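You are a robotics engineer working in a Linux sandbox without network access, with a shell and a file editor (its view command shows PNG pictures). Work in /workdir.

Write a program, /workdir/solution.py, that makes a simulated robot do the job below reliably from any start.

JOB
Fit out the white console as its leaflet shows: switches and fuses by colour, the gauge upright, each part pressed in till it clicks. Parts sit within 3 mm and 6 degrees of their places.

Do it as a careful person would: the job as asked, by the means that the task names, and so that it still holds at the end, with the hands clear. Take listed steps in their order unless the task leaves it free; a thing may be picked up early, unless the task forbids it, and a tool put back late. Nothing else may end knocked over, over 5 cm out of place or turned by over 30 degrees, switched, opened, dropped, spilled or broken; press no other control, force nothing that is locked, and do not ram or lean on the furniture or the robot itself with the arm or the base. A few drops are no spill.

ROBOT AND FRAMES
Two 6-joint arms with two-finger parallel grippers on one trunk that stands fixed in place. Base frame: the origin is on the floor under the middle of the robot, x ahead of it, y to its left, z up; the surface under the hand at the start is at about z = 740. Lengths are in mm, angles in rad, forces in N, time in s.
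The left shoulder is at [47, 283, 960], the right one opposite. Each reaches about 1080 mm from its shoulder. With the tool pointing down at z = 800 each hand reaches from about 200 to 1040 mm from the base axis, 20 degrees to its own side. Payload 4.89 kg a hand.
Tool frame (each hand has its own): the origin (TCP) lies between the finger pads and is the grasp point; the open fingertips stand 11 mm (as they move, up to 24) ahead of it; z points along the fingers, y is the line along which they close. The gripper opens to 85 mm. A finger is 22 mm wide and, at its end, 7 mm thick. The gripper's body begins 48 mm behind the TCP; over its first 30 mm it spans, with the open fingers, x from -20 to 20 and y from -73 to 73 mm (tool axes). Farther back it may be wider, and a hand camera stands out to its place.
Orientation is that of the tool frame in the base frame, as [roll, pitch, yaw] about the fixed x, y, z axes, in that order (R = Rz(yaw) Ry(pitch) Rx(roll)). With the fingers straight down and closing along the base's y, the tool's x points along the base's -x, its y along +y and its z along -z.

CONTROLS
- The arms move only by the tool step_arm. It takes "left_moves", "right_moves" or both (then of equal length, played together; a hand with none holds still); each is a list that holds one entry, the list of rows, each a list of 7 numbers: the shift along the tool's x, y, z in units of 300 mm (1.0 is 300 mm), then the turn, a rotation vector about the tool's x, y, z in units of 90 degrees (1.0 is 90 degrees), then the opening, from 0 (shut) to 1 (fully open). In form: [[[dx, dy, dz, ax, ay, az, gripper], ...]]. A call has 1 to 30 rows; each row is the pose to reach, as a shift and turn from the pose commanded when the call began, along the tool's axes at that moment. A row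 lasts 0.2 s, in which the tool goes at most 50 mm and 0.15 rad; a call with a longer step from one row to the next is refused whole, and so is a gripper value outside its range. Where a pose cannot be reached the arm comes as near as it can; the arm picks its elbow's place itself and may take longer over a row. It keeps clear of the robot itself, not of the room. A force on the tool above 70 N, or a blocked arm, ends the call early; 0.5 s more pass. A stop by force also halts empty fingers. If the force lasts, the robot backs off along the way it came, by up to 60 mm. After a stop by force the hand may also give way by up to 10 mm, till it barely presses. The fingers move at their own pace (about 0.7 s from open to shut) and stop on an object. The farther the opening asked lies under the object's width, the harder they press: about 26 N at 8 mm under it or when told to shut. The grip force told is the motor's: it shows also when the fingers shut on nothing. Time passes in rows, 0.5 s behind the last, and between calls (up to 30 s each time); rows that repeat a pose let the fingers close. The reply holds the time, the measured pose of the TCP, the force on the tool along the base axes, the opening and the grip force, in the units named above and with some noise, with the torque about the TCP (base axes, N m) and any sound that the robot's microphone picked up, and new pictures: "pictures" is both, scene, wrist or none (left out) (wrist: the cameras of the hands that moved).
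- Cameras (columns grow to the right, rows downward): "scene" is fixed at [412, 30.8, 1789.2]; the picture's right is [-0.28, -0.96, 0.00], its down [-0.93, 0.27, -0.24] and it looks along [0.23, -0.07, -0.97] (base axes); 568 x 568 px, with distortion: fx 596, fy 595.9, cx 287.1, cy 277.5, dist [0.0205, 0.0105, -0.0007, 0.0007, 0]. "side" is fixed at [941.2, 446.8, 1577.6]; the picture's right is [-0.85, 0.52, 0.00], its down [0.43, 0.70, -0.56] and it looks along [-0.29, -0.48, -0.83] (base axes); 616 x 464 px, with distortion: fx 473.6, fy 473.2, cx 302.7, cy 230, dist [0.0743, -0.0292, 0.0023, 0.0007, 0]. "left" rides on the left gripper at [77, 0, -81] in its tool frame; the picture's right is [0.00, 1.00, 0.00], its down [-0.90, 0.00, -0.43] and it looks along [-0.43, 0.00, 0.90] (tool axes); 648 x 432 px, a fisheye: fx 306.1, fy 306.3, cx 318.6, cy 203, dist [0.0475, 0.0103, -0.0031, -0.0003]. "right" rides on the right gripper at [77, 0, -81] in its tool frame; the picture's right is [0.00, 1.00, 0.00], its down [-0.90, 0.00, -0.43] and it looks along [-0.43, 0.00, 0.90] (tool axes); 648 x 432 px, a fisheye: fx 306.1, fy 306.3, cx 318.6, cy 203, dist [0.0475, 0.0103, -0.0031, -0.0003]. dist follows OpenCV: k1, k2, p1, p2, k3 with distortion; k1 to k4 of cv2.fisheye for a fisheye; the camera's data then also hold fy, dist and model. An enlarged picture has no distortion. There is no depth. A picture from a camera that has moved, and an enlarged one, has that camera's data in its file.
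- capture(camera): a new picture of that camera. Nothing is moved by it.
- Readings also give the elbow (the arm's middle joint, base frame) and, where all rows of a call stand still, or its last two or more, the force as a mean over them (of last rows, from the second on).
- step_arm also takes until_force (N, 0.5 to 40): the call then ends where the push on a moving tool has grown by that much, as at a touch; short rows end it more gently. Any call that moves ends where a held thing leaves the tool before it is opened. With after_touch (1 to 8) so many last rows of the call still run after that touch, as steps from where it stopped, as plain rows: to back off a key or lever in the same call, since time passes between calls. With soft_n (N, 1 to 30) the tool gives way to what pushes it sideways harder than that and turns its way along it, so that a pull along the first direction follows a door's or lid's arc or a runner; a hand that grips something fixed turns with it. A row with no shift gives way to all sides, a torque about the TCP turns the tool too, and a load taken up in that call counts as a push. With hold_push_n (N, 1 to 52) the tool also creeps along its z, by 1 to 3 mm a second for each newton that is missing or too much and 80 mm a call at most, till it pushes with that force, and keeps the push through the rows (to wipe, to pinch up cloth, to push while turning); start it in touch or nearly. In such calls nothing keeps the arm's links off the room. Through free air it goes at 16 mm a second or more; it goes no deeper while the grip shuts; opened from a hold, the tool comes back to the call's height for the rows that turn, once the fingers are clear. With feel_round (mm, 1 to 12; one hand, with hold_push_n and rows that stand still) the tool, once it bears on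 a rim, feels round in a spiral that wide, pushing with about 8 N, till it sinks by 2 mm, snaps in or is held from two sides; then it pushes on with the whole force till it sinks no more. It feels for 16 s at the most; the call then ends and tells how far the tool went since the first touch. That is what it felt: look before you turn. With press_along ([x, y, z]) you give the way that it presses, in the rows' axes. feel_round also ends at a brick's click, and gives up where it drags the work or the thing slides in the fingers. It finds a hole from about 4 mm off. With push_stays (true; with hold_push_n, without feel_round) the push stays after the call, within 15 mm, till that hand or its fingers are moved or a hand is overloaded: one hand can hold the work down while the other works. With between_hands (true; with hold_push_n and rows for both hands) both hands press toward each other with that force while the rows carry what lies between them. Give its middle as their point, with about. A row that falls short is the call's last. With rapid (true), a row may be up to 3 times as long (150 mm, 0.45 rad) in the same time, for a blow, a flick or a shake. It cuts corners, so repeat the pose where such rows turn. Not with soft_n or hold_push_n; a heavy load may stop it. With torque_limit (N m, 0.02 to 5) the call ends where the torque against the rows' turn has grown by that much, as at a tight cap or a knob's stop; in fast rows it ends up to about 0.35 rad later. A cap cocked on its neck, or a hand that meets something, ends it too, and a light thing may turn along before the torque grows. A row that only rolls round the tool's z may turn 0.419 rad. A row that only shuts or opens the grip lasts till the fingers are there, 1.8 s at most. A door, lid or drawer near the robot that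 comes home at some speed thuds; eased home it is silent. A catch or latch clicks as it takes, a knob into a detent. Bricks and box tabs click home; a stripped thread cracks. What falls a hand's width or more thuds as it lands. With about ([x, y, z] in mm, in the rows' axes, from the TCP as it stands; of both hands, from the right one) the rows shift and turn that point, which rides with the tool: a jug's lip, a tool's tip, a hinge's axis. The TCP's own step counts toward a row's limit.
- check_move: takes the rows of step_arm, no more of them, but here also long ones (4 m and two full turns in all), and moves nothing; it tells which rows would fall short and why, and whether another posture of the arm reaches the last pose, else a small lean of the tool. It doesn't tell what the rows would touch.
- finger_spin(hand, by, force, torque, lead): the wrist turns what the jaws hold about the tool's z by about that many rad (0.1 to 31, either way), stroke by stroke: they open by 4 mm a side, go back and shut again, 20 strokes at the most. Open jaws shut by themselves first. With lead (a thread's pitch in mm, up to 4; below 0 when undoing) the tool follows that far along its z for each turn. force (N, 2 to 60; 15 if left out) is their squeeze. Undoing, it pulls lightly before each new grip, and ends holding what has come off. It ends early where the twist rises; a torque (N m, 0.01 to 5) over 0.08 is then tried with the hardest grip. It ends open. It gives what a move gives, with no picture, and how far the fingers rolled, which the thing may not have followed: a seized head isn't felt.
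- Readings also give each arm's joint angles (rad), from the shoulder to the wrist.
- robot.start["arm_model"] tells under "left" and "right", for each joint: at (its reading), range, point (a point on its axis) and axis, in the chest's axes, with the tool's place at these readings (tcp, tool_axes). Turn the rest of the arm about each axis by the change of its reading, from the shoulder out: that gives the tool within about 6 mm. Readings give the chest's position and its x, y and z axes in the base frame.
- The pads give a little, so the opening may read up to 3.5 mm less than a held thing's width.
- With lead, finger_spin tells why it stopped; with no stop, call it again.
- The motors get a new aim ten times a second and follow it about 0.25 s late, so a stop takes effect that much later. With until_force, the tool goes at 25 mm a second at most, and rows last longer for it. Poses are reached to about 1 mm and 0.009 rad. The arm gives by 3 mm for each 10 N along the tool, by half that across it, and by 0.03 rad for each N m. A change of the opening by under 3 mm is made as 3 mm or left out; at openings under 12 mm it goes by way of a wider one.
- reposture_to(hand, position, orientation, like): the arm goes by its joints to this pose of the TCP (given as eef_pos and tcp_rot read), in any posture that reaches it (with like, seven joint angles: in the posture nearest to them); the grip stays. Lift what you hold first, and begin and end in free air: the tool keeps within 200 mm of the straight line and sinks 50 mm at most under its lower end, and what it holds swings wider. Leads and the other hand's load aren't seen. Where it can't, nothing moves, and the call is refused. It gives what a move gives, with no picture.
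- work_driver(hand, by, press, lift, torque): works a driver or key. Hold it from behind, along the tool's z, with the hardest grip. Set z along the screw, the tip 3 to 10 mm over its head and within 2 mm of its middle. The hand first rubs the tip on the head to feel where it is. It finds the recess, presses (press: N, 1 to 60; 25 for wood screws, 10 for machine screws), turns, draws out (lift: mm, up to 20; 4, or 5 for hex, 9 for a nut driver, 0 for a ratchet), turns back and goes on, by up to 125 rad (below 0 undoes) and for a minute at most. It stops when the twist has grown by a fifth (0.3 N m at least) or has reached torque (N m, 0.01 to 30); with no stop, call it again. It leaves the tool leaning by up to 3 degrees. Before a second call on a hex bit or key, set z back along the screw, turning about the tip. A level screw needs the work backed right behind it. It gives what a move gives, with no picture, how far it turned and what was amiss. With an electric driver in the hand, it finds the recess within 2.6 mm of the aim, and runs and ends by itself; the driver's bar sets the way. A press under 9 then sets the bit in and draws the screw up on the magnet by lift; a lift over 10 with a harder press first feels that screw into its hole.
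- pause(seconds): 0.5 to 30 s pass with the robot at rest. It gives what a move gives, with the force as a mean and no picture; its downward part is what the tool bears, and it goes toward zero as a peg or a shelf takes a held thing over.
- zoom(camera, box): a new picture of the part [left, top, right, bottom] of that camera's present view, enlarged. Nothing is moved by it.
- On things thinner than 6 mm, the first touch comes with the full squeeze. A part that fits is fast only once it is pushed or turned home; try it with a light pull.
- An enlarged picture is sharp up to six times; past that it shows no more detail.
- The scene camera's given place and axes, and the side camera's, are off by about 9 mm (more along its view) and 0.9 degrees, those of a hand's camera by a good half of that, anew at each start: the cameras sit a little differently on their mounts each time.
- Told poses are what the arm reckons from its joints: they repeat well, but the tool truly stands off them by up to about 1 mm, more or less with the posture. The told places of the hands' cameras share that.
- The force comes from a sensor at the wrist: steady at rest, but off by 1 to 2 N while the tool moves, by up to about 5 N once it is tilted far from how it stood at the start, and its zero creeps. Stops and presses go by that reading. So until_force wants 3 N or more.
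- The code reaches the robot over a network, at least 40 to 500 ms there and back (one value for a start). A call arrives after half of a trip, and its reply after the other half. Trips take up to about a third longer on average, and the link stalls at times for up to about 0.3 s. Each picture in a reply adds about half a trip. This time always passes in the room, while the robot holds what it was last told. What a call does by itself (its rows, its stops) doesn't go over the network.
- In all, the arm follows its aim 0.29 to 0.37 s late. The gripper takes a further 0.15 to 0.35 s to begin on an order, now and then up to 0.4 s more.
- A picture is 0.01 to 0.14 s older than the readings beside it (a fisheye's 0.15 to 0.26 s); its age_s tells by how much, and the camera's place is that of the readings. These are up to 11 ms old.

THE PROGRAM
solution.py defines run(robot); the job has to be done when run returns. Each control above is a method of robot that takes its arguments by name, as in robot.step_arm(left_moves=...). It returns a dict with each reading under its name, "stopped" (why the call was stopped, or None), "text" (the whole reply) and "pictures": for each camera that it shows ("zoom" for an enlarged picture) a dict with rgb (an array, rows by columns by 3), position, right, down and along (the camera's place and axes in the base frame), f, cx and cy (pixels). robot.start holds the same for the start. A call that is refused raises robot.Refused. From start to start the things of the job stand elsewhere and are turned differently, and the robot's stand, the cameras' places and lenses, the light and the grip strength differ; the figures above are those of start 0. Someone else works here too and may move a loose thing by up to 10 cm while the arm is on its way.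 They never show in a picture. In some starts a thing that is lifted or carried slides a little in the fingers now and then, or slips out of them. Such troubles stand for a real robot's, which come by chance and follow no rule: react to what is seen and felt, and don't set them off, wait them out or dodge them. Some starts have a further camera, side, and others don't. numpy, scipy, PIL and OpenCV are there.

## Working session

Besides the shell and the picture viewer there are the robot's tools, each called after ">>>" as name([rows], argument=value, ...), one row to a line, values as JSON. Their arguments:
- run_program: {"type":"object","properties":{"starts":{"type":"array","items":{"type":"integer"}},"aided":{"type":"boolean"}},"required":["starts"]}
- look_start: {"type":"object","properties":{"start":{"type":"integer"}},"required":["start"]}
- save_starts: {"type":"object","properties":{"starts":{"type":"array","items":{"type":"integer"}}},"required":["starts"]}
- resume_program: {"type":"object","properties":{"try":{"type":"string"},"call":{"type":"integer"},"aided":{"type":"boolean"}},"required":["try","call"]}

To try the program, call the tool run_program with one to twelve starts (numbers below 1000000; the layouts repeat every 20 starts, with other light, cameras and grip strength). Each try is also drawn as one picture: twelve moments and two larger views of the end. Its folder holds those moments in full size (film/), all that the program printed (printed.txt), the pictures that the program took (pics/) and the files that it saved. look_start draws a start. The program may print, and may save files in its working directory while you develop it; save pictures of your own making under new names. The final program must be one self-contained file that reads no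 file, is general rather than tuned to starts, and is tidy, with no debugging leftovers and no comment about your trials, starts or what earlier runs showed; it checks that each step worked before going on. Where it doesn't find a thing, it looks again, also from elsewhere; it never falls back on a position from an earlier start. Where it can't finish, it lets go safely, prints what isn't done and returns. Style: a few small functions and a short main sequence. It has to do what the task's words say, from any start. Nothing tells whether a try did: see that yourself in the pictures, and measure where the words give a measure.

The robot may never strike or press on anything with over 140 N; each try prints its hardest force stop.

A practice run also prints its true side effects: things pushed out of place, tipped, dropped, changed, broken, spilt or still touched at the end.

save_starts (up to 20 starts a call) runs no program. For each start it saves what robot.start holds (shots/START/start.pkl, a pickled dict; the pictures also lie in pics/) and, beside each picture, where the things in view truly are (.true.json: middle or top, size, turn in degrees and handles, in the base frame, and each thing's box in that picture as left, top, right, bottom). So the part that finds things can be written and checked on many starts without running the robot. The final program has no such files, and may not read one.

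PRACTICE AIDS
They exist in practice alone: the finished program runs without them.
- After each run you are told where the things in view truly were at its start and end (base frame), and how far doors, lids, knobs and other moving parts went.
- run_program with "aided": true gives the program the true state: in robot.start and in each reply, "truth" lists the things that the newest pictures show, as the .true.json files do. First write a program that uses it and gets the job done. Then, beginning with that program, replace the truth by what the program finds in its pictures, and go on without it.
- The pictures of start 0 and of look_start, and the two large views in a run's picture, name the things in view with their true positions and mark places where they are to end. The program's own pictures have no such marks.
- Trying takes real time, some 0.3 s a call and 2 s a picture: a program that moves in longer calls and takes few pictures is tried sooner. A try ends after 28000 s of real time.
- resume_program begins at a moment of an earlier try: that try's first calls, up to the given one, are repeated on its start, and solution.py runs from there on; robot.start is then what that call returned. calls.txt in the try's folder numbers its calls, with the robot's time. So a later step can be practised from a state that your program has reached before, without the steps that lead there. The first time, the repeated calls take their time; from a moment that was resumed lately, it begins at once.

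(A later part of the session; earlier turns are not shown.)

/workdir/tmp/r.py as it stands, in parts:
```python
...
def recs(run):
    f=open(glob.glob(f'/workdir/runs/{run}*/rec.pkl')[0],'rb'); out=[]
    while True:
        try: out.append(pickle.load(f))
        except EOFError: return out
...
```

```bash
cd /workdir && cat dev/p6_plan.py dev/p7_handle.py
```

```text
# ---------------------------------------------------------------- planning grips

@dataclass
class Grip:
    hand: Hand
    pose: np.ndarray
    width: float
    opening: float
    worth: float = 0


def head_holds(part):
    """The poses of the tool, in the part's frame, that hold it by its head."""
    width, z = part.kind.head
    return [turn("z", a) @ shift(z=z + tip(width)) @ DOWN for a in range(0, 360, 180 if part.kind.repeat == 180 else 15)]


def seat_goal(bench, hand, part, hold):
    """The easiest pose of the tool that puts a part held so in its seat; None if none is in reach."""
    goals = [bench.console.pose @ part.seat @ turn("z", a) @ inv(hold) for a in range(0, 360, part.kind.repeat or 15)]
    goals = [T for T in goals if hand.reaches(T) and hand.reaches(shift(z=35) @ T)]
    return min(goals, key=lambda T: abs(hand.posture(T)[1]), default=None)


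def with_room(hand, T, width, heights):
    """The grip with the widest opening for which the fingers have room there, or None."""
    for margin in (5, 3.5, 2.5):
        opening = max(width + 2 * margin, 12)
        if hand.reaches(T) and heights.clearance(T, gripper_points(round(opening))) > -0.6:
            _, roll, stretch = hand.posture(T)
            return Grip(hand, T, width, opening, margin - abs(roll) - stretch / 100)


def fitting_grips(bench, part):
    """Grips from which the part gets into its seat: by its head, or across it and then from hand to hand."""
    heights, kind, grips = Heights(bench.things(part), bench.table, 1), part.kind, []
    for hand in bench.hands:
        if lie(part, part.pose) == "upright":
            grips += [with_room(hand, part.pose @ T, kind.head[0], heights) for T in head_holds(part)
                      if seat_goal(bench, hand, part, inv(T)) is not None]
        elif lies_flat(bench, part) and seat_goal(bench, hand.other, part, inv(head_holds(part)[0])) is not None:
            _, width, edge = kind.ends
            x, y, _ = apply(part.pose, (0, 0, edge))
            z = apply(part.pose, part.points)[:, 2].min() + (0 if kind is FUSE else 2) + tip(width)
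            grips.append(with_room(hand, shift(x, y, z) @ tilted(heading_of(part.pose[:3, 2])) @ shift(11), width, heights))
    return [grip for grip in grips if grip]


def lies_flat(bench, part):
    level = part.kind.repeat != 180 or abs(part.pose[2, "xy".index(part.kind.ends[0])]) < 0.08
    return lie(part, part.pose) == "lying" and level and abs(angle(part.pose[:3, 2], UP) - part.kind.rest) < 15


def unrest(part, T):
    """By how many degrees that attitude is off standing upright or lying flat."""
    standing = angle(T[:3, 2], UP)
    if part.kind.repeat != 180:
        return min(standing, abs(standing - 90))
    return min(standing, 90 - abs(90 - angle(T[:3, "yx".index(part.kind.ends[0])], UP)))


def bite(part, T, opening):
    """How well pads at that pose hold the part (1 is well), and its width and middle between them."""
    x, y, z = apply(inv(T) @ part.pose, part.filling).T
    between = (abs(x) < 11) & (z < tip(opening))
    if not between.any():
        return 0, 0, 0
    low, high = y[between].min(), y[between].max()
    sides = [between & (abs(y - end) < 1.3) for end in (low, high)]
    facing = min(x[s].max() for s in sides) - max(x[s].min() for s in sides)
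    depth = min(tip(opening) - z[s].min() for s in sides)
    return min(facing / 3.5, depth / 3.5, facing * depth / 36, (high - low) - 2.5, 1), high - low, (low + high) / 2


def approaches(bench, point, headings):
    """Hands and tool poses, straight or leaning, with the lowest of the fingertips' edges on the point."""
    for hand, heading, lean in itertools.product(bench.hands, headings, (0, 12, -12, 24, -24)):
        T = shift(*point) @ tilted(heading, lean) @ shift(7 * np.sign(lean), 0, -tip(0))
        T = T if hand.reaches(T) else hand.leaned(T, point)
        if hand.reaches(T) and angle(T[:3, 2], -UP) < 26:
            _, roll, stretch = hand.posture(T)
            yield hand, T, -stretch / 200 - abs(roll) / 3 - angle(T[:3, 2], -UP) / 10


def lifting_grips(bench, part):
    """Any grips that lift the part."""
    heights, grips = Heights(bench.things(part), bench.table, 1), []
    axes = part.pose[:3, :2 if part.kind is FUSE else 3].T
    headings = [heading_of(axis) + t for axis in axes if abs(axis[2]) < 0.6 for t in (90, -90)]
    if part.kind.repeat != 180:
        headings = range(0, 360, 30) if abs(part.pose[2, 2]) > 0.9 else [heading_of(part.pose[:3, 2]) + t for t in (0, 180)]
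    point = np.r_[part.centre[:2], apply(part.pose, part.points)[:, 2].max() - 27]
    for (hand, T, ease), offset in itertools.product(approaches(bench, point, headings), (0, 4, -4, 8, -8, 12, -12)):
        T = shift(*offset * unit(T[:3, 0] * (1, 1, 0))) @ T
        _, width, middle = bite(part, T, 20)
        for margin in (4, 2):
            opening, at = max(width + 2 * margin, 12), T @ shift(y=middle)
            at = shift(z=max(0, (0 if part.kind is FUSE else 2) - heights.clearance(at, gripper_points(round(opening))))) @ at
            hold, held, _ = bite(part, at, opening)
            if hold > 0.5 and hand.reaches(at):
                rest = min(unrest(part, tilted(0, lean) @ inv(at) @ part.pose) for lean in (-24, 0, 24, 62))
                grips.append(Grip(hand, at, held, opening, ease + 8 * hold + margin / 2 - abs(offset) / 8 - rest / 10))
    return grips


def drags(bench, part):
    """Ways to draw the part into the open with shut fingertips on it: worth, hand, first and last pose."""
    heights, body = Heights(bench.things(part), bench.table - 10, 0), apply(part.pose, part.filling)
    top = np.r_[body[body[:, 2] > np.median(body[:, 2]), :2].mean(0), body[:, 2].max()]
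    core = part.centre + (body - part.centre) * (0.75, 0.75, 1) + UP
    ways = np.array([far * turn("z", a)[:3, 0] for a in range(0, 360, 15) for far in (20, 45)])
    shares, found = (0.25, 0.5, 0.75, 1), []
    gains = np.minimum(bench.room(part.centre + ways, part), 50) - ways[:, 0] / 5
    ways = [(gain, way) for gain, way in zip(gains, ways) if all(heights.clearance(shift(*way * t), core) > 0 for t in shares)]
    ways, tips = sorted(ways, key=lambda w: -w[0])[:8], gripper_points(1)
    touches = [(2 * ease - math.hypot(x, y) / 2, hand, T @ shift(x, y))
               for hand, T, ease in approaches(bench, top, range(0, 360, 30))
               for x in (0, 4, -4, 8, -8) for y in (0, 3, -3, 6, -6)]
    for ease, hand, T in sorted(touches, key=lambda t: -t[0]):
        T = shift(z=top[2] - apply(T, tips)[:, 2].min()) @ T
        for gain, way in ways if len(found) < 40 and heights.clearance(T, tips) > 0 else ():
            if all(heights.clearance(shift(*way * t) @ T, tips) > 0 for t in shares) and hand.reaches(shift(*way) @ T):
                found.append((gain / 4 + ease, hand, T, shift(*way) @ T))
                break
    return found


def best(grips):
    return max(grips, key=lambda grip: grip.worth, default=None)


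# ---------------------------------------------------------------- handling the parts

def inspect(bench, hand, part):
    """Look at a loose part closely from two sides, and settle its pose."""
    things, point = bench.things(part), part.centre
    heights, corners, views = Heights(bench.things(), bench.table, 8), apply(part.pose, part.filling[::7]), []
    bearing = math.degrees(hand.posture(shift(*point) @ DOWN)[0])

    def worth(T):
        eye = (T @ hand.mount)[:3, 3]
        seen = np.mean(first_met(things, eye, unit(corners - eye))[1] > norm(corners - eye, axis=1) - 1)
        return seen - abs(hand.posture(T)[1] - hand.posture(hand.aim)[1]) / 12 - angle(T[:3, 2], -UP) / 100

    bench.park(hand.other)
    hand.opening = 60
    for slant in (2, 30):
        stances = [hand.stance(point, bearing + a, slant, d) for a in range(-135, 136, 45) for d in (195, 240)]
        stances = [T for T in stances if hand.reaches(T) and heights.clearance(T, gripper_points(60)) > 12]
        if stances:
            bench.travel(hand, max(stances, key=worth))
            views.append(hand.look(point, 65))
    found = search(part, views, things, bench.table, bench.within)
    poses = [part.pose] + [T for _, T in found[:4]]
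    seat = bench.console.pose @ part.seat
    if norm((part.pose - seat)[:2, 3]) < 30:
        poses += [seat @ shift(z=z) for z in (1.5, part.kind.stem - 2.5)]
    match, seen = settle(part, poses, [v.lenient() for v in views], things, bench.table)
    log("   inspect", round(match, 2), len(views))
    if match < 0.55:
        part.lose()
        raise Setback("it is not where it was seen")
    part.pose = seen


def close_on(hand, part, grip):
    hand.grip(0)
    if not max(grip.width - 5, 0.7) < hand.gap < grip.width + 3:
        raise Setback(f"the fingers stopped at {hand.gap:.1f} mm instead of {grip.width:.1f} mm")
    x, _, z = (inv(hand.pose) @ grip.pose)[:3, 3]
    hand.load, hand.hold, hand.width = part, shift(x, 0, z) @ inv(grip.pose) @ part.pose, hand.gap


def take(bench, part, grip):
    """Pick the part up from where it rests, after a last look from right above it."""
    hand, things = grip.hand, bench.things(part)
    bench.park(hand.other)
    hand.opening = grip.opening
    bench.travel(hand, shift(z=55) @ grip.pose)
    view = hand.look(part.centre, 45).lenient()
    seen = refine(part, part.pose, [view], things, ON_TOP)
    if quality(part, seen, [view], things) < 0.45:
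        part.lose()
        raise Setback("it is no longer where it was")
    grip.pose, part.pose = seen @ inv(part.pose) @ grip.pose, seen
    if norm((grip.pose - hand.aim)[:2, 3]) > 1.5:
        hand.move(shift(z=40) @ grip.pose)
    part.balks += 1
    lands = part.kind is FUSE and lie(part, part.pose) != "upright"
    hand.feel(shift(z=-2 * lands) @ grip.pose, 4, 7)
    if hand.pose[2, 3] > grip.pose[2, 3] + (1.8 if lands else 3):
        raise Setback("the fingers met something on the way down")
    close_on(hand, part, grip)
    part.balks = 0


def check_hold(bench, hand, view):
    """See how the part sits in the fingers; tells whether the view bears that out."""
    part, things = hand.load, bench.things(hand.load)
    if abs(hand.gap - hand.width) > max(1.5, hand.width / 10):
        raise Setback("it has slipped in the fingers")
    seen = refine(part, part.pose, [view], things, IN_HAND, hand.pose[:3, :3])
    if quality(part, seen, [view], things) < 0.45:
        return False
    part.pose, hand.hold = seen, inv(hand.pose) @ seen
    return True


def over_spot(hand, spot, T):
    """The tool's pose, turned like T, with the held part's middle on the spot."""
    return shift(*spot - apply(T @ hand.hold, hand.load.middle)) @ T


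def hand_over(bench, giver):
    """Offer the part's head to the other hand, and let that take it."""
    taker, part = giver.other, giver.load
    width, heights = part.kind.head[0], Heights(bench.things(part), bench.table + 25, 8)
    offer = over_spot(giver, bench.free_spots(part, 1)[0] + 60 * UP, tilted(-90 * giver.side, -angle(giver.hold[:3, 2], -UP) / 2))
    holds = [T for T in head_holds(part) if seat_goal(bench, taker, part, inv(T)) is not None]
    if part.kind.repeat != 180:
        holds = [T for T in holds if abs((giver.hold @ T)[1, 1]) < 0.15]
    holds = [T for T in holds if taker.reaches(offer @ giver.hold @ T)]
    if not holds:
        raise Setback("the other hand cannot take it")
    hold = max(holds, key=lambda T: (offer @ giver.hold @ T)[:3, 0] @ (-0.5, 0, 1))
    room = min(heights.clearance(offer, gripper_points(40)), heights.clearance(offer @ giver.hold @ hold, gripper_points(50)))
    bench.travel(giver, shift(z=max(0, 12 - room)) @ offer)
    check_hold(bench, giver, giver.look(part.centre, 45).lenient())
    taker.opening, views = width + 10, []
    bench.travel(taker, part.pose @ hold @ shift(-60, 0, -110))
    for back in (shift(-60, 0, -50), shift(0, 0, -35)):
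        taker.move(part.pose @ hold @ back)
        views.append(taker.look(part.centre, 40).lenient())
    seen = refine(part, part.pose, views, bench.things(part), (2, 2, 2, 0.02, 0.02, 0.02))
    if quality(part, seen, views, bench.things(part)) < 0.5:
        raise Setback("the other hand does not see it where it should be")
    grip = Grip(taker, seen @ hold, width, taker.opening)
    if taker.feel(grip.pose, 4, 5)["stopped"]:
        raise Setback("the other hand met something on its way to it")
    part.pose = seen
    close_on(taker, part, grip)
    giver.load = None
    giver.grip(giver.gap + 12)
    giver.move(giver.aim @ shift(z=-60))
    bench.park(giver)
    return taker


def seat_shift(bench, part, view):
    """How far the part's seat is seen to be off the place where it was reckoned."""
    holes = [s for s in bench.console.solids if s.paint == "black" and norm(s.points.mean(0)[:2] - part.seat[:2, 3]) < 70]
    mark = part.host or Thing(holes, bench.console.pose)
    seen = refine(mark, mark.pose, [view], bench.things(mark), (1, 1, 0.01, 1e-4, 1e-4, 0.002), reaches=(2.5, 1.5, 1))
    return seen @ inv(mark.pose)


def press(hand, goal, stem):
    """Feel for the seat and press the held part in; tells whether it went into the hole."""
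    hand.snapped = False
    hand.move(shift(z=stem + 4) @ goal)
    hand.feel(shift(z=-3) @ goal, 5, stem + 7)
    log("   first stop", (hand.pose - goal)[:3, 3], hand.force)
    for on_rim in (hand.pose[2, 3] > goal[2, 3] + stem - 1.2, True):
        if on_rim:
            reply = hand.send([hand.aim] * 3, hold_push_n=12, feel_round=4)
            log("   round", (hand.pose - goal)[:3, 3], reply["stopped"])
            if hand.pose[2, 3] > goal[2, 3] + stem - 2:
                return False
        hand.feel(shift(z=goal[2, 3] - hand.aim[2, 3] - 13) @ hand.aim, 35, 20)
        log("   press", (hand.pose - goal)[:3, 3], hand.force, hand.snapped)
        if hand.snapped:
            break
    return hand.snapped or hand.pose[2, 3] < goal[2, 3] + stem / 3


def press_home(bench, hand, part):
    """Push on the head of a part that stands in its seat, till it clicks or is found to be home."""
    top = apply(bench.console.pose @ part.seat, (0, 0, part.kind.height - (3 if part.kind is ROCKER else 0)))
    goal = min((shift(*top + tip(0) * UP) @ tilted(heading) for heading in (90, -90)), key=lambda T: abs(hand.posture(T)[1]))
    goal = goal if hand.reaches(goal) else hand.leaned(goal, top)
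    hand.opening, hand.snapped = 0, False
    bench.travel(hand, shift(z=part.kind.stem + 8) @ goal)
    hand.feel(shift(z=-12) @ goal, 35, 25)
    proud = hand.tip_height() - top[2]
    log("   top press", proud, hand.snapped, hand.force)
    hand.move(shift(z=45) @ goal)
    if not (hand.snapped or proud < 0.8):
        raise Setback("it does not click")


def insert(bench, hand):
    """Set the held part in its seat, press it in till it clicks, and let go."""
    part, stem = hand.load, hand.load.kind.stem
    bench.travel(hand, shift(z=stem + 14) @ seat_goal(bench, hand, part, hand.hold))
    view = hand.look(part.centre, 70).lenient()
    goal = seat_goal(bench, hand, part, hand.hold) if check_hold(bench, hand, view) else None
    if goal is None:
        raise Setback("it has shifted in the fingers")
    goal = seat_shift(bench, part, view) @ goal
    if not press(hand, goal, stem):
        raise Setback("it does not go into its seat")
    part.pose, hand.load = goal @ hand.hold, None
    hand.ease()
    hand.grip(max(hand.gap + 9, 13))
    hand.move(shift(z=45) @ goal)
    if not hand.snapped:
        press_home(bench, hand, part)


def put_down(bench, hand):
    """Lay the held part on a free spot, tipped over if it would else be upside down or on end."""
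    part, heights = hand.load, Heights(bench.things(hand.load), bench.table - 20, 6)
    turns = [tilted(heading, lean) for heading in range(0, 360, 30) for lean in (0, 12, -12, 24, -24)]
    turns += [tilted(90 * hand.side, lean) for lean in (43, 62)]
    points = np.concatenate([gripper_points(round(hand.gap)), apply(hand.hold, part.points)])
    poses = [over_spot(hand, spot, T) for spot in bench.free_spots(part, 3) for T in turns]
    poses = [shift(z=bench.table - apply(T, points)[:, 2].min()) @ T for T in poses]

    def worth(T):
        room = min(heights.clearance(T, gripper_points(round(hand.gap) + 9)), 5)
        head_away = min((T @ hand.hold)[0, 2] + 0.2, 0)
        return (room + 30 * hand.reaches(T) - abs(hand.posture(T)[1]) + 4 * head_away
                - max(unrest(part, T @ hand.hold), 10) / 4 - angle(T[:3, 2], -UP) / 20)

    goal = max(poses, key=worth)
    bench.travel(hand, shift(z=30) @ goal)
    hand.feel(shift(z=-5) @ goal, 4, 16)
    hand.load = None
    hand.grip(hand.gap + 9)
    hand.move(shift(z=15) @ hand.aim @ shift(z=-45))


def drag(bench, part, hand, start, end):
    """Draw the part along with the fingertips on it."""
    bench.park(hand.other)
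    hand.opening = 0
    bench.travel(hand, shift(z=20) @ start)
    hand.feel(shift(z=-6) @ start, 3, 14)
    end = shift(z=hand.aim[2, 3] - end[2, 3]) @ end
    hand.send([hand.aim] * 3 + hand.path(hand.aim, end, 4) + [end] * 2, hold_push_n=4)
    part.pose = shift(*(hand.pose - start)[:2, 3]) @ part.pose
    hand.move(shift(z=40) @ hand.aim)
```

```bash
cd /workdir && cat dev/p8_main.py dev/p9_log.py dev/t2.py dev/h.py tmp/lg.py tmp/ed.py tmp/r.py dev/build.sh
```

```text
# ---------------------------------------------------------------- the job

TRIES = 9


def nearer_hands(bench, point):
    return sorted(bench.hands, key=lambda hand: -hand.side * point[1])


def look_for(bench, part, point):
    """Look for a part, first on the side of the point, then all over and from other places."""
    near, far = nearer_hands(bench, point)
    for hand, aside in ((near, 0), (far, 0), (near, 90), (far, -90), (near, -90), (far, 90)):
        survey(bench, [hand], aside)
        if part.pose is not None:
            return
    raise Setback("it is nowhere to be seen")


def relocate(bench, part):
    """Bring a part to where the fingers have room: lift it, or drag it where that cannot be done."""
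    grip = best(lifting_grips(bench, part))
    ways = drags(bench, part) if grip is None or part.balks % 2 else []
    if ways:
        log("   drag", lie(part, part.pose), [(w[1].name, w[2][:3, 2], (w[3] - w[2])[:3, 3]) for w in [max(ways, key=lambda way: way[0])]])
        part.balks = 0
        drag(bench, part, *max(ways, key=lambda way: way[0])[1:])
    elif grip:
        log("   relocate", lie(part, part.pose), grip.hand.name, round(grip.width, 1), round(grip.worth, 1), grip.pose[:3, 2])
        take(bench, part, grip)
        put_down(bench, grip.hand)
    else:
        raise Setback("the fingers have no room round it")


def stands_in_seat(bench, part):
    off = inv(bench.console.pose @ part.seat) @ part.pose
    turned = abs(math.remainder(heading_of(off[:3, 0]), part.kind.repeat or 1))
    return norm(off[:2, 3]) < 2.5 and off[2, 3] < part.kind.stem - 1 and angle(off[:3, 2], UP) < 8 and turned < 5


def fit(bench, part):
    """One go at a part: fit it, or else bring it to where it can be taken."""
    if part.pose is None:
        look_for(bench, part, part.last_seen)
    grip = best(fitting_grips(bench, part))
    hand = grip.hand if grip else nearer_hands(bench, part.centre)[0]
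    inspect(bench, hand, part)
    grip = best(fitting_grips(bench, part))
    if stands_in_seat(bench, part):
        press_home(bench, hand, part)
    elif grip is None or part.balks % 2:
        return relocate(bench, part)
    else:
        upright = lie(part, part.pose) == "upright"
        take(bench, part, grip)
        insert(bench, grip.hand if upright else hand_over(bench, grip.hand))
    part.fitted = True


def withdraw(bench, hand):
    """Lay down what the hand still holds, or else open it and draw it back."""
    hand.aim = hand.pose
    hand.send([hand.aim] * 3)
    if hand.load and hand.gap > 0.5:
        return put_down(bench, hand)
    part, hand.load = hand.load, None
    if part:
        part.pose = shift(z=-Heights(bench.things(part), bench.table, 0).clearance(part.pose, part.points)) @ part.pose
    if hand.opening == 0 and hand.gap > 0.5:
        hand.grip(hand.gap + 8)
    if hand.pose[2, 3] < 950:
        hand.move(hand.aim @ shift(z=-45))


def recover(bench):
    """After a setback, bring both hands back empty, the empty one first."""
    for hand in sorted(bench.hands, key=lambda h: h.load is not None):
        for _ in range(3):
            try:
                withdraw(bench, hand)
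                bench.park(hand)
                break
            except (Setback, bench.robot.Refused) as setback:
                print(f"{hand.name} hand: {setback}")


def work_through(bench, step):
    """Fit the parts of one step; a part that gives trouble waits behind the others."""
    for _ in range(TRIES):
        for part in step:
            if not part.fitted and (part.host is None or part.host.fitted):
                try:
                    fit(bench, part)
                except (Setback, bench.robot.Refused) as setback:
                    print(f"{part.name}: {setback}")
                    recover(bench)


def run(robot):
    bench = Bench(robot)
    try:
        get_ready(bench)
        for step in bench.steps:
            work_through(bench, step)
    except (Setback, robot.Refused) as setback:
        print(setback)
    recover(bench)
    missing = [part.name for part in bench.parts if not part.fitted]
    print("Not done: " + ", ".join(missing) if missing else "All parts are fitted.")


def log(*a):
    import h
    h.log(*a)
import sys; sys.path.insert(0,'/workdir/dev')
import h
from h import *
DROP=0
def run(robot):
    robot=Rob(robot); t0=time.time()
    g0,f0,i0=sol.get_ready,sol.fit,sol.insert
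    def get_ready(b): robot.bench=b; robot.drop=DROP; g0(b); save(b,'ready.pkl'); record(b); log('missing',[p.name for p in b.parts if p.pose is None])
    def fit(b,p):
        save(b,f'c{robot.n}.pkl',0); log(f'[{robot.n}] t={robot.clock} {p.name}',p.pose is not None and (lie(p,p.pose),p.centre))
        try: f0(b,p)
        except Setback as e: log('   SETBACK',robot.n,e); raise
        except Exception: log(traceback.format_exc()); raise
    n0=sol.inspect
    def inspect(b,hand,p):
        try: n0(b,hand,p)
        finally:
            t=robot.truth.get(tname(p))
            if t and (p.pose is None or norm(p.centre-t['centre'])>3 or abs(angle(p.pose[:3,2],UP)-t['tilt'])>6): log('   WRONG',robot.n,p.pose is not None and (p.centre,round(angle(p.pose[:3,2],UP))),'true',t['centre'],t['tilt'],t['yaw'])
    sol.inspect=inspect
    sol.get_ready,sol.fit=get_ready,fit
    sol.run(robot); print(round(time.time()-t0))
"""dev harness"""
import sys,pickle,time,traceback,types,copy,os; sys.path.insert(0,'/workdir/dev')
import sol
from sol import *
np.set_printoptions(precision=2, suppress=True, linewidth=200)
def tname(p):
    n=p.name
    return {'white gauge':'volt gauge','black outlet':'black power outlet','red key':'red battery key','blue cap':'blue dust cap'}.get(n,n+' switch' if 'rocker' in n else n)
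LOG=open('log.txt','w')
def log(*a): print(*a,file=LOG,flush=True)
class Rob:
    def __init__(s,r): s._r=r; s.start=r.start; s.Refused=r.Refused; s.n=0; s.truth={}; s.clock=0; s.bench=None; s.drop=0; s.rng=np.random.default_rng()
    def __getattr__(s,k):
        if k.startswith('_'): raise AttributeError(k)
        f=getattr(s._r,k)
        def g(**a):
            s.n+=1; side=next((x for x in('left','right') if x+'_moves' in a),None); H=side and s.bench and s.bench.hands[side=='right']
            if H and H.load and len(a)==1 and len(a[side+'_moves'][0])>4 and s.rng.random()<s.drop:
                rows=a[side+'_moves'][0]; i=s.rng.integers(0,len(rows)-2); rows=[list(x) for x in rows[:i+4]]
                for x in rows[i:]: x[6]=(H.gap+9)/85
                f(**{side+'_moves':[rows]}); s.n+=1; r=dict(f(**{side+'_moves':[[[0]*7]]})); r['stopped']='the held thing left the tool'
                log('   DROP',H.load.name,r[side+'_eef_pos']); return r
            r=f(**a); s.clock=r.get('clock',s.clock)
            for t in r.get('truth') or []: s.truth[t['name']]=t
            if k=='step_arm':
                snd=[l for l in r['text'].split('\n') if l.startswith('heard') and l!='heard: snap']
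                if snd or r['stopped'] and 'as much as was asked' not in r['stopped']: log(f'      [{s.n}] {s.clock}','' if 'as much as was asked' in str(r['stopped']) else r['stopped'],snd)
            return r
        return g
class FixedView(View):
    camera=None
def freeze(v):
    p={k:x for k,x in v.picture.items()}; p['rgb']=cv2.imencode('.jpg',np.asarray(p['rgb']),[1,95])[1]
    return dict(pic=p,camera=v.camera,white=v.hand.white,tool=v.tool,grippers=[(g.pose,round(np.ptp(g.solids[0].points[:,1])*0+2*abs(g.solids[0].points[:,1]).min())) for g in v.grippers])
def thaw(d):
    v=FixedView.__new__(FixedView); p=dict(d['pic']); p['rgb']=cv2.imdecode(p['rgb'],1)
    v.picture=p; v.rgb=p['rgb'].astype(np.float32); v.hand=types.SimpleNamespace(white=d['white']); v.camera=d['camera']; v.tool=d['tool']; v.maps={}; v.glare=0.0
    v.grippers=[Thing(gripper_shape(g),T) for T,g in d['grippers']]; return v
def state(b): return dict(console=b.console.pose,rack=b.rack.pose,leaflet=b.leaflet.pose,table=b.table,parts={p.name:(p.pose,p.fitted) for p in b.parts})
REC=[]
def record(bench):
    look0=Hand.look
    def look(self,*a,**k):
        v=look0(self,*a,**k); fr=sys._getframe(1).f_code.co_name
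        if fr not in('calibrate',):
            l=sys._getframe(1).f_locals; p=l.get('part') or self.load
            d=dict(fn=fr,n=bench.robot.n,part=p and p.name,hand=self.name,load=self.load and self.load.name,state=state(bench),view=freeze(v),truth=copy.copy(bench.robot.truth))
            t=p and bench.robot.truth.get(tname(p))
            if t and fr in('insert','hand_over') and self.load:
                e=(np.array(t['centre'])-p.centre)@self.pose[:3,:3]; a=t['tilt']-angle(p.pose[:3,2],UP)
                if norm(e)>2 or abs(a)>2.5: log('   OFF',fr,'tool xyz',e,'tilt',round(a,1))
            with open('rec.pkl','ab') as f: pickle.dump(d,f)
        return v
    Hand.look=look
    q0=sol.quality
    def qq(*a,**k):
        q=q0(*a,**k); fr=sys._getframe(1).f_code.co_name
        if fr not in('search','settle','survey','<genexpr>') and a[0].pose is not None and (q<.6 or norm(apply(a[1],a[0].middle)-a[0].centre)>1.2): log(f'   [{bench.robot.n}] q',fr,a[0].name,round(q,2),untwist(inv(a[0].pose@shift(*a[0].middle))@a[1]@shift(*a[0].middle)))
        return q
    sol.quality=qq
def save(bench,name,say=1):
    r=bench.robot
    d=dict(n=r.n,state=state(bench),hands=[{k:v for k,v in vars(h).items() if k not in('robot','other','load')}|{'load':h.load and h.load.name} for h in bench.hands])
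    pickle.dump(d,open(name,'wb')); say and log('saved',name,'at call',r.n)
def restore(robot,name):
    d=pickle.load(open(name,'rb')); st=robot.start
    robot.start=pickle.load(open('/workdir/shots/0/start.pkl','rb'))
    b=Bench(robot); robot.start=st; robot.n=d['n']; put(b,d['state']); P={p.name:p for p in b.parts}
    for h,v in zip(b.hands,d['hands']): vars(h).update(v); h.load=P.get(h.load)
    return b
def put(b,s):
    b.console.pose,b.rack.pose,b.leaflet.pose,b.table=s['console'],s['rack'],s['leaflet'],s['table']
    for p in b.parts: p.pose,p.fitted=s['parts'][p.name]
import sys,glob,re
for f in sorted(glob.glob(f'/workdir/runs/{sys.argv[1]}*/log.txt')):
    print('==',f.split('/')[-2]); blocks=re.split(r'\n(?=\[\d+\] t=)',open(f).read()); last=None
    if 'missing []' not in blocks[0]: print(blocks[0])
    for b in blocks[1:]:
        L=b.split('\n'); q=re.search(r'inspect ([\d.]+)',b)
        odd=re.search('SETBACK|WRONG|DROP|drag|OFF|round|relocate|Trace|top press|heard|stopped',b) or len(sys.argv)>2 and (' q ' in b or q and float(q[1])<.75)
        key=re.sub(r'[\d.\-\s]+','',b)
        if odd and key!=last:
            print(re.sub(r'array|; the commanded.*| +(?= )','',b)[:900].rstrip())
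        last=key if odd else None
def sub(f,a,b,n=1):
    f='/workdir/dev/'+f; s=open(f).read(); assert a in s,(f,a); open(f,'w').write(s.replace(a,b,n))
def cut(f,a,b,new):
    f='/workdir/dev/'+f; s=open(f).read(); i=s.index(a); j=s.index(b,i) if b else len(s); open(f,'w').write(s[:i]+new+s[j:])
import sys,glob,os; sys.path.insert(0,'/workdir/dev'); os.chdir('/workdir/tmp')
from h import *
from ds import mont
def recs(run):
    f=open(glob.glob(f'/workdir/runs/{run}*/rec.pkl')[0],'rb'); out=[]
    while True:
        try: out.append(pickle.load(f))
        except EOFError: return out
class FR:
    start=pickle.load(open('/workdir/shots/0/start.pkl','rb'))
def ctx(d):
    b=Bench(FR); put(b,d['state']); P={p.name:p for p in b.parts}
    return b,P.get(d['part']),thaw(d['view'])
def draw(v,p,T,col=(255,0,0),things=None,im=None,k=1):
    im=np.clip(v.rgb,0,255).astype(np.uint8).copy() if im is None else im
    pts,_,_=outline(p,T,v,things or [])
    for u in v.pixels(apply(T,pts)): cv2.circle(im,tuple((u*8).astype(int).tolist()),12,col,-1,shift=3)
    return im
#!/bin/bash
cd /workdir; export LC_ALL=C; cat dev/p[0-9]*.py > dev/sol.py
```

```bash
cd /workdir && cat solution.py; ls runs/013_start31 | head -30; sed -n 222,236p runs/013_start31/calls.txt; sed -n 78,88p runs/013_start32/calls.txt; python tmp/lg.py 013; cat runs/014_start34/printed.txt
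```

```text
def run(robot):
    print("\n".join(l for l in robot.start["text"].split("\n") if not l.startswith(("right","chest")) and "joint" not in l and "elbow" not in l)[:700])
    r=robot.capture(camera="left")
c106.pkl
c139.pkl
c174.pkl
c204.pkl
c220.pkl
c234.pkl
c263.pkl
c282.pkl
c312.pkl
c342.pkl
c353.pkl
c370.pkl
c384.pkl
c400.pkl
c417.pkl
c434.pkl
c451.pkl
c46.pkl
c481.pkl
c76.pkl
calls.txt
film
film.png
log.txt
pics
printed.txt
ready.pkl
rec.pkl
solution.py
222 487.4 s step_arm
223 487.4 s zoom
224 489.3 s step_arm
225 489.4 s zoom
226 496.8 s step_arm
227 496.8 s zoom
228 501.4 s step_arm
229 503.2 s step_arm
230 504.5 s step_arm
231 506.0 s step_arm
232 509.5 s step_arm
233 510.8 s step_arm
234 512.1 s step_arm
235 515.3 s step_arm
236 515.4 s zoom
78 188.2 s step_arm
79 188.2 s zoom
80 192.3 s step_arm
81 192.4 s zoom
82 196.8 s step_arm
83 198.2 s step_arm
84 199.5 s step_arm
85 200.9 s step_arm
86 202.2 s step_arm
87 206.7 s step_arm
88 207.9 s step_arm
== 013_start23
[78] t=190.1 purple fuse ('lying', ([796.88, 210.42, 742.05]))
 inspect 0.97 2
 relocate lying left 19.0 6.2 [ 0. -0. -1.]
[110] t=266.1 yellow fuse ('lying', ([681.23, 504.11, 742.05]))
 inspect 0.93 2
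 drag lying [('left', ([ 0., 0., -1.]), ([-45., 0., 0.]))]
[178] t=406.9 yellow fuse ('lying', ([635.93, 502.34, 747.02]))
 inspect 0.0 2
 WRONG 182 False true [652.0, 568.0, 742.0] 87 -158.0
 SETBACK 182 it is not where it was seen
[186] t=419.3 yellow fuse False
 inspect 0.98 2
 drag lying [('left', ([ 0., 0., -1.]), ([-45., 0., 0.]))]
== 013_start31
[106] t=239.0 blue fuse ('lying', ([832.69, 283.92, 748.97]))
 inspect 0.94 2
 OFF hand_over tool xyz [ 2.24 -0.07 -1.46] tilt -8.3
 [124] q hand_over blue fuse 0.97 [-0.43 2.55 -1.72 -0.01 0. -0.04]
 OFF insert tool xyz [-1.43 -0.71 -0.19] tilt 7.8
 first stop [ 0.65 0.24 11.16] [-0.1 0. -0.8]
 [135] 306.1 stopped in row 3 (right hand): it sank and bears again, or is held from two sides
 round [-1.05 1.24 0.46] stopped in row 3 (right hand): it sank and bears again, or is held from two sides
 press [-0.25 1.44 -0.44] [-3.3 -3.1 23.8] True
[139] t=313.4 yellow fuse ('lying', ([677.14, 258.74, 742.75]))
 inspect 0.97 2
 [159] q hand_over yellow fuse 0.55 [ 0.18 0.37 -0.12 -0. 0. 0.01]
 [167] q check_hold yellow fuse 0.44 [ 0.33 0.02 -0. 0. -0. -0. ]
 SETBACK 167 it has shifted in the fingers
[220] t=479.7 green rocker ('upright', ([731.1 , 246.88, 757.7 ]))
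 inspect 0.94 2
 SETBACK 229 the fingers stopped at 0.0 mm instead of 39.0 mm
[342] t=755.7 green rocker ('upright', ([731.07, 246.41, 757.7 ]))
 inspect 0.92 2
 drag upright [('left', ([ 0., 0., -1.]), ([-45., 0., 0.]))]
[370] t=817.9 white gauge ('upright', ([ 832.8 , -264.62, 756.2 ]))
 inspect 0.85 2
 relocate upright right 37.0 6.6 [ 0. 0. -1.]
== 013_start32
[74] t=177.9 purple fuse ('lying', ([822.53, 22.3 , 742.15]))
 inspect 0.97 2
 SETBACK 83 the fingers stopped at 0.0 mm instead of 18.6 mm
[89] t=209.1 blue fuse ('upset', ([794.76, 249.47, 749.5 ]))
 inspect 0.71 2
 relocate upset left 19.0 4.3 [ 0.39 0.13 -0.91]
[103] t=239.9 yellow fuse ('lying', ([897.94, 258.06, 742.15]))
 inspect 0.92 2
 drag lying [('left', ([ 0., -0., -1.]), ([-43.47, 11.65, 0. ]))]
[144] t=327.8 purple fuse ('lying', ([823.39, 22.03, 742.15]))
 inspect 0.96 2
 drag lying [('left', ([ 0., 0., -1.]), ([-14.14, 14.14, 0. ]))]
[187] t=411.1 yellow fuse ('lying', ([854.45, 269.66, 742.15]))
 inspect 0.97 2
 [214] q check_hold yellow fuse 0.4 [ 0.09 0. -0.07 0. 0. -0. ]
 SETBACK 214 it has shifted in the fingers
[252] t=541.6 yellow fuse ('upright', ([488.95, -4.72, 749.91]))
 inspect 0.56 2
 [262] q check_hold yellow fuse 0.44 [ 0.13 0.01 -0.05 0. 0. -0. ]
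 SETBACK 262 it has shifted in the fingers
[270] t=580.0 yellow fuse ('upright', ([488.76, -5. , 749.81]))
 inspect 0.61 2
 OFF insert tool xyz [ 0.25 -0.33 0.81] tilt 3.8
 [281] q check_hold yellow fuse 0.46 [ 0.49 -0.01 -0.01 -0. 0.01 0. ]
 first stop [-0.22 -0.01 9.82] [-0.3 0.8 1.4]
 press [0.98 0.29 0.22] [-5.3 -3.6 29. ] True
== 013_start34
[44] t=99.1 red fuse ('lying', ([660.43, 332.58, 742.55]))
 inspect 0.93 2
 relocate lying left 19.2 5.3 [-0.21 0.03 -0.98]
[56] t=157.5 purple fuse ('lying', ([772.68, 116.6 , 742.55]))
 inspect 0.98 2
 relocate lying left 19.0 6.1 [ 0. 0. -1.]
[69] t=190.7 blue fuse ('upright', ([691.4 , 266.06, 761.92]))
 inspect 0.94 2
 first stop [ 0.21 -0.41 7.99] [ 0.1 -0.6 -0.8]
 press [ 0.51 -0.81 -1.41] [-3.8 -0.2 22.6] True
 [84] 221.4 stopped in row 1 (left hand): the force on the tool passed its limit at 70 N (the readings are from after the stop)
[85] t=223.0 yellow fuse ('upright', ([689.41, 306.23, 761.93]))
 inspect 0.97 2
 OFF insert tool xyz [ 0.29 -0.76 -0.47] tilt 3.9
 first stop [ 0.42 -0.12 7.71] [ 0.6 -0.2 0.2]
 press [ 0.82 -0.52 -1.69] [-5.3 1.1 21.8] True
== 013_start35
[44] t=103.0 red fuse ('lying', ([942.75, 382.95, 741.96]))
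 inspect 0.96 2
 relocate lying left 19.0 4.2 [ 0. -0. -1.]
[56] t=158.8 purple fuse ('lying', ([827.03, 292.79, 741.96]))
 inspect 0.85 2
 drag lying [('left', ([ 0.1 , 0.18, -0.98]), ([45., 0., 0.]))]
[66] t=185.6 blue fuse ('lying', ([988.77, 377.39, 741.96]))
 inspect 0.97 2
 drag lying [('left', ([ 0.07, -0.2 , -0.98]), ([-38.97, 22.5 , 0. ]))]
[77] t=214.7 yellow fuse ('lying', ([906.24, 460.33, 741.96]))
 inspect 0.97 2
 [100] q check_hold yellow fuse 0.42 [ 0.37 -0. 0.05 -0. 0. 0. ]
 SETBACK 100 it has shifted in the fingers
[107] t=281.3 green fuse ('lying', ([871.71, 346.32, 741.96]))
 inspect 0.97 2
 relocate lying left 19.0 6.0 [ 0. -0. -1.]
[151] t=382.9 purple fuse ('lying', ([871.66, 292.53, 741.95]))
 inspect 0.98 2
 relocate lying left 19.0 6.1 [ 0. 0. -1.]
 [160] 404.3 stopped in row 19 (left hand): the held thing left the tool
 SETBACK 160 it has slipped out of the fingers
[164] t=412.5 blue fuse ('lying', ([950.8 , 396.69, 741.96]))
 inspect 0.96 2
 drag lying [('left', ([ 0.1 , -0.18, -0.98]), ([-38.97, 22.5 , 0. ]))]
[234] t=567.1 purple fuse ('lying', ([478.62, -6.76, 741.99]))
 inspect 0.01 2
 WRONG 240 False true [411.0, 35.0, 742.0] 87 110.0
 SETBACK 240 it is not where it was seen
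[244] t=587.7 blue fuse ('lying', ([946.65, 401.98, 741.96]))
 inspect 0.96 2
 relocate lying left 19.0 5.7 [ 0. -0. -1.]
[301] t=712.0 blue fuse False
 inspect 0.95 2
 [354] 814.5 stopped in row 8 (left hand): the held thing left the tool
 SETBACK 354 it has slipped out of the fingers
[358] t=822.3 blue fuse ('upset', ([550.87, 46.88, 749.43]))
 inspect 0.0 2
 WRONG 362 False true [627.0, -116.0, 742.0] 87 -57.0
 SETBACK 362 it is not where it was seen
[412] t=934.1 green rocker ('lying', ([744.15, 333.05, 751.72]))
 inspect 0.96 2
 OFF insert tool xyz [-0.25 -0.52 3.99] tilt 0.8
 [435] q check_hold green rocker 0.73 [-1.62 0.01 -0.86 0. -0.02 -0. ]
 first stop [0.92 0.03 7.7 ] [ 0.9 1.3 -0.1]
 press [0.32 0.83 2.5 ] [-4.8 -1.7 26.6] True
[442] t=1008.0 white rocker ('lying', ([554.16, 278.9 , 751.72]))
 inspect 0.92 2
 OFF hand_over tool xyz [ 0.36 -0.33 1.19] tilt 2.9
 first stop [ 0.09 -0.01 1.37] [0.3 0.2 0.3]
 press [ 0.39 0.09 -0.13] [-4.8 -4.1 22.6] True
[569] t=1323.8 white gauge ('upright', ([684.09, -71.64, 755.4 ]))
 inspect 0.87 2
 OFF insert tool xyz [ 0.23 -0.13 3.2 ] tilt -0.2
 [581] q check_hold white gauge 0.8 [ 1.22 -2.03 -0.96 -0.02 -0.01 -0.02]
 first stop [-0.4 0.34 21.46] [ 0.6 0.1 -0.1]
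 [584] 1364.7 stopped in row 3 (left hand): it sank and bears again, or is held from two sides
 round [-0.7 -0.46 3.86] stopped in row 3 (left hand): it sank and bears again, or is held from two sides
 press [ 0.2 0.04 -1.84] [-7. 2. 23.4] True
[668] t=1554.1 blue cap ('upright', ([ 895.47, -132.12, 749.55]))
 inspect 0.99 2
 relocate upright right 27.2 6.1 [ 0. 0. -1.]
== 013_start38
[62] t=163.0 purple fuse ('upset', ([847.09, 84.6 , 750. ]))
 inspect 0.68 2
 relocate upset left 19.0 3.1 [ 0.21 -0.02 -0.98]
 [68] q take purple fuse 0.5 [ 0.23 -0.27 0. 0. -0. -0. ]
[75] t=195.7 blue fuse ('lying', ([768.81, 256.43, 742.65]))
 inspect 0.95 2
 relocate lying left 19.0 6.6 [ 0. 0. -1.]
[87] t=223.6 yellow fuse ('lying', ([782.79, 313.08, 742.65]))
 inspect 0.93 2
 WRONG 91 (([782.77, 312.37, 746.61]), 80) true [783.0, 312.0, 745.0] 107 -90.0
 relocate lying left 19.0 5.9 [ 0. 0. -1.]
clock: 219.9
left_eef_pos: [639.5, 9.4, 805.2]
left_tcp_rot: [-3.141, 0.002, 1.569]
left_force: [-0.3, -2.9, 2.4]
left_wrist_torque: [-0.06, 0.0, -0.01]
left_finger_gap: 5.1
left_grasp_force: 26.2
```

```bash
cd /workdir && cat > solution.py <<'E'
def run(robot):
    print("\n".join(l for l in robot.start["text"].split("\n") if not l.startswith(("right","chest")) and "joint" not in l and "elbow" not in l)[:900])
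    r=robot.capture(camera="left")
    r=robot.step_arm(left_moves=[[[0,0,0,0,0,0,0]]])
    print("\n".join(l for l in r["text"].split("\n") if not l.startswith(("right","chest")) and "joint" not in l and "elbow" not in l)[:900])
    r=robot.capture(camera="left")
    r=robot.step_arm(left_moves=[[[0,0,0,0,0,0,0]]*4])
    print("\n".join(l for l in r["text"].split("\n") if not l.startswith(("right","chest")) and "joint" not in l and "elbow" not in l)[:900])
E
```

```text
(no output)
```

>>> resume_program(try="013_start32", call=82)

```text
start 32: the program ran to its end; ended at 200 s after 4 calls; force stops 0; side effects: none; picture: runs/015_start32/film.png
truly, at the start (base frame, mm): green rocker switch middle [688.0, 214.0, 757.0], turned -90.0 degrees; white rocker switch middle [496.0, 93.0, 752.0], turned 23.0 degrees; red rocker switch middle [639.0, 287.0, 752.0], turned 115.0 degrees; blue rocker switch middle [602.0, 202.0, 752.0], turned -92.0 degrees; yellow rocker switch middle [511.0, 250.0, 752.0], turned 58.0 degrees; red fuse middle [699.0, 316.0, 742.0], turned 150.0 degrees; purple fuse middle [823.0, 22.0, 742.0], turned 7.0 degrees; blue fuse middle [794.0, 248.0, 749.0], turned 108.0 degrees; yellow fuse middle [898.0, 257.0, 742.0], turned 74.0 degrees; green fuse middle [802.0, 204.0, 742.0], turned 17.0 degrees; volt gauge middle [819.0, -209.0, 755.0], turned 84.0 degrees; black power outlet middle [752.0, -400.0, 756.0], turned -67.0 degrees; blue dust cap middle [462.0, -82.0, 750.0], turned -129.0 degrees; orange horn button middle [497.0, -197.0, 757.0], turned 104.0 degrees; grey battery switch middle [811.0, -299.0, 763.0], turned -109.0 degrees; red battery key middle [526.0, -80.0, 748.0], turned -30.0 degrees
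truly, at the end (base frame, mm): green rocker switch middle [688.0, 214.0, 757.0], turned -90.0 degrees; white rocker switch middle [496.0, 93.0, 752.0], turned 23.0 degrees; red rocker switch middle [639.0, 287.0, 752.0], turned 115.0 degrees; blue rocker switch middle [602.0, 202.0, 752.0], turned -92.0 degrees; yellow rocker switch middle [511.0, 250.0, 752.0], turned 58.0 degrees; red fuse middle [689.0, 84.0, 778.0], turned 90.0 degrees; purple fuse middle [839.0, 93.0, 742.0], turned 11.0 degrees; blue fuse middle [794.0, 248.0, 749.0], turned 108.0 degrees; yellow fuse middle [898.0, 257.0, 742.0], turned 74.0 degrees; green fuse middle [802.0, 204.0, 742.0], turned 17.0 degrees; volt gauge middle [819.0, -209.0, 755.0], turned 84.0 degrees; black power outlet middle [752.0, -400.0, 756.0], turned -67.0 degrees; blue dust cap middle [462.0, -82.0, 750.0], turned -129.0 degrees; orange horn button middle [497.0, -197.0, 757.0], turned 104.0 degrees; grey battery switch middle [811.0, -299.0, 763.0], turned -109.0 degrees; red battery key middle [526.0, -80.0, 748.0], turned -30.0 degrees
clock: 196.8
left_eef_pos: [822.7, 31.0, 763.7]
left_tcp_rot: [-3.14, -0.002, 1.696]
left_force: [0.2, -0.1, 3.2]
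left_mean force: [0.48, 0.34, 2.9]
left_wrist_torque: [0.04, 0.03, 0.05]
left_finger_gap: 28.4
left_grasp_force: 0.0
clock: 198.3
left_eef_pos: [822.5, 31.1, 763.9]
left_tcp_rot: [-3.14, -0.002, 1.696]
left_force: [0.5, 0.6, 4.1]
left_mean force: [0.74, 0.3, 4.08]
left_wrist_torque: [0.01, 0.13, -0.03]
left_finger_gap: 0.0
left_grasp_force: 32.4
clock: 199.9
left_eef_pos: [822.5, 31.1, 763.9]
left_tcp_rot: [-3.14, -0.002, 1.696]
left_force: [0.8, 0.7, 4.4]
left_mean force: [0.58, 0.74, 4.3]
left_wrist_torque: [0.02, 0.18, 0.0]
left_finger_gap: 0.0
left_grasp_force: 32.2
```

```bash
cd /workdir/tmp && cat > a1.py <<'E'
from r import *
for run,name in (('013_start31','green rocker switch'),('013_start32','purple fuse')):
    last=None
    for d in recs(run):
        t=d['truth'].get(name)
        if t and t['centre']!=last: print(run,d['n'],d['fn'],d['part'],t['centre'],t['yaw']); last=t['centre']
E
python a1.py
```

```text
013_start31 48 inspect red fuse [731.0, 247.0, 757.0] -94.0
013_start31 236 inspect white rocker [682.0, 282.0, 757.0] -93.0
013_start31 293 hand_over blue rocker [682.0, 281.0, 757.0] -93.0
013_start31 355 inspect green rocker [638.0, 281.0, 757.0] -93.0
013_start31 364 insert green rocker [684.0, 134.0, 811.0] 90.0
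013_start31 374 inspect white gauge [684.0, 135.0, 777.0] 90.0
013_start31 486 inspect blue cap [683.0, 133.0, 777.0] 90.0
013_start32 46 inspect red fuse [823.0, 22.0, 742.0] 7.0
013_start32 92 inspect blue fuse [839.0, 93.0, 742.0] 11.0
013_start32 158 inspect blue fuse [824.0, 107.0, 742.0] 11.0
013_start32 232 hand_over purple fuse [409.0, 35.0, 800.0] 0.0
013_start32 246 insert purple fuse [689.0, 47.0, 804.0] 90.0
013_start32 254 inspect yellow fuse [689.0, 47.0, 778.0] 90.0
013_start32 291 inspect green rocker [690.0, 47.0, 778.0] 90.0
013_start32 338 inspect red rocker [690.0, 47.0, 779.0] 90.0
```

```bash
cd /workdir && cat > solution.py <<'E'
def show(r):
    print(" | ".join(l for l in r["text"].split("\n") if not l.startswith(("right","chest")) and "joint" not in l and "elbow" not in l)[:600])
def run(robot):
    show(robot.start)
    r=robot.zoom(camera="left",box=[260,200,380,320])
    show(robot.step_arm(left_moves=[[[0,0,0,0,0,0,14.2/85]]]))
    r=robot.zoom(camera="left",box=[260,200,380,320])
    show(robot.step_arm(left_moves=[[[0,0,0,0,0,0,14.2/85]]*4]))
E
```

```text
(no output)
```

>>> resume_program(try="013_start34", call=83)

```text
start 34: the program ran to its end; ended at 224 s after 4 calls; force stops 0; side effects: helm is still touched; picture: runs/016_start34/film.png
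truly, at the start (base frame, mm): green rocker switch middle [494.0, 164.0, 752.0], turned 66.0 degrees; white rocker switch middle [482.0, -21.0, 752.0], turned 81.0 degrees; red rocker switch middle [613.0, 213.0, 757.0], turned -51.0 degrees; blue rocker switch middle [445.0, 242.0, 752.0], turned -108.0 degrees; yellow rocker switch middle [499.0, 307.0, 752.0], turned -93.0 degrees; red fuse middle [660.0, 332.0, 745.0], turned -99.0 degrees; purple fuse middle [772.0, 117.0, 742.0], turned -56.0 degrees; blue fuse middle [691.0, 267.0, 762.0], turned -88.0 degrees; yellow fuse middle [689.0, 306.0, 762.0], turned -88.0 degrees; green fuse middle [766.0, 221.0, 742.0], turned 26.0 degrees; volt gauge middle [664.0, -233.0, 755.0], turned 89.0 degrees; black power outlet middle [492.0, -202.0, 756.0], turned 133.0 degrees; blue dust cap middle [546.0, -277.0, 750.0], turned -171.0 degrees; orange horn button middle [762.0, -77.0, 757.0], turned 121.0 degrees; grey battery switch middle [795.0, -387.0, 763.0], turned -44.0 degrees; red battery key middle [463.0, -283.0, 748.0], turned 75.0 degrees
truly, at the end (base frame, mm): green rocker switch middle [494.0, 164.0, 752.0], turned 66.0 degrees; white rocker switch middle [482.0, -21.0, 752.0], turned 81.0 degrees; red rocker switch middle [613.0, 213.0, 757.0], turned -51.0 degrees; blue rocker switch middle [445.0, 242.0, 752.0], turned -108.0 degrees; yellow rocker switch middle [499.0, 307.0, 752.0], turned -93.0 degrees; red fuse middle [429.0, -115.0, 742.0], turned 180.0 degrees; purple fuse middle [369.0, -17.0, 742.0], turned -179.0 degrees; blue fuse middle [639.0, 9.0, 778.0], turned -90.0 degrees; yellow fuse middle [689.0, 306.0, 762.0], turned -88.0 degrees; green fuse middle [766.0, 221.0, 742.0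], turned 26.0 degrees; volt gauge middle [664.0, -233.0, 755.0], turned 89.0 degrees; black power outlet middle [492.0, -202.0, 756.0], turned 133.0 degrees; blue dust cap middle [546.0, -277.0, 750.0], turned -171.0 degrees; orange horn button middle [762.0, -77.0, 757.0], turned 121.0 degrees; grey battery switch middle [795.0, -387.0, 763.0], turned -44.0 degrees; red battery key middle [463.0, -283.0, 748.0], turned 75.0 degrees
clock: 219.9 | left_eef_pos: [639.5, 9.4, 805.2] | left_tcp_rot: [-3.141, 0.002, 1.569] | left_force: [-0.3, -2.9, 2.4] | left_wrist_torque: [-0.06, 0.0, -0.01] | left_finger_gap: 5.1 | left_grasp_force: 26.2
clock: 221.9 | left_eef_pos: [639.3, 10.5, 804.4] | left_tcp_rot: [-3.141, 0.0, 1.569] | left_force: [-2.0, 0.3, 3.9] | left_mean force: [0.02, -0.75, 1.53] | left_wrist_torque: [0.0, 0.08, -0.03] | left_finger_gap: 13.9 | left_grasp_force: 0.0
clock: 223.7 | left_eef_pos: [639.5, 10.6, 804.5] | left_tcp_rot: [-3.139, 0.002, 1.569] | left_force: [0.2, -0.6, 0.6] | left_mean force: [-0.24, -0.12, 1.24] | left_wrist_torque: [0.06, 0.04, -0.01] | left_finger_gap: 13.9 | left_grasp_force: 0.1
```

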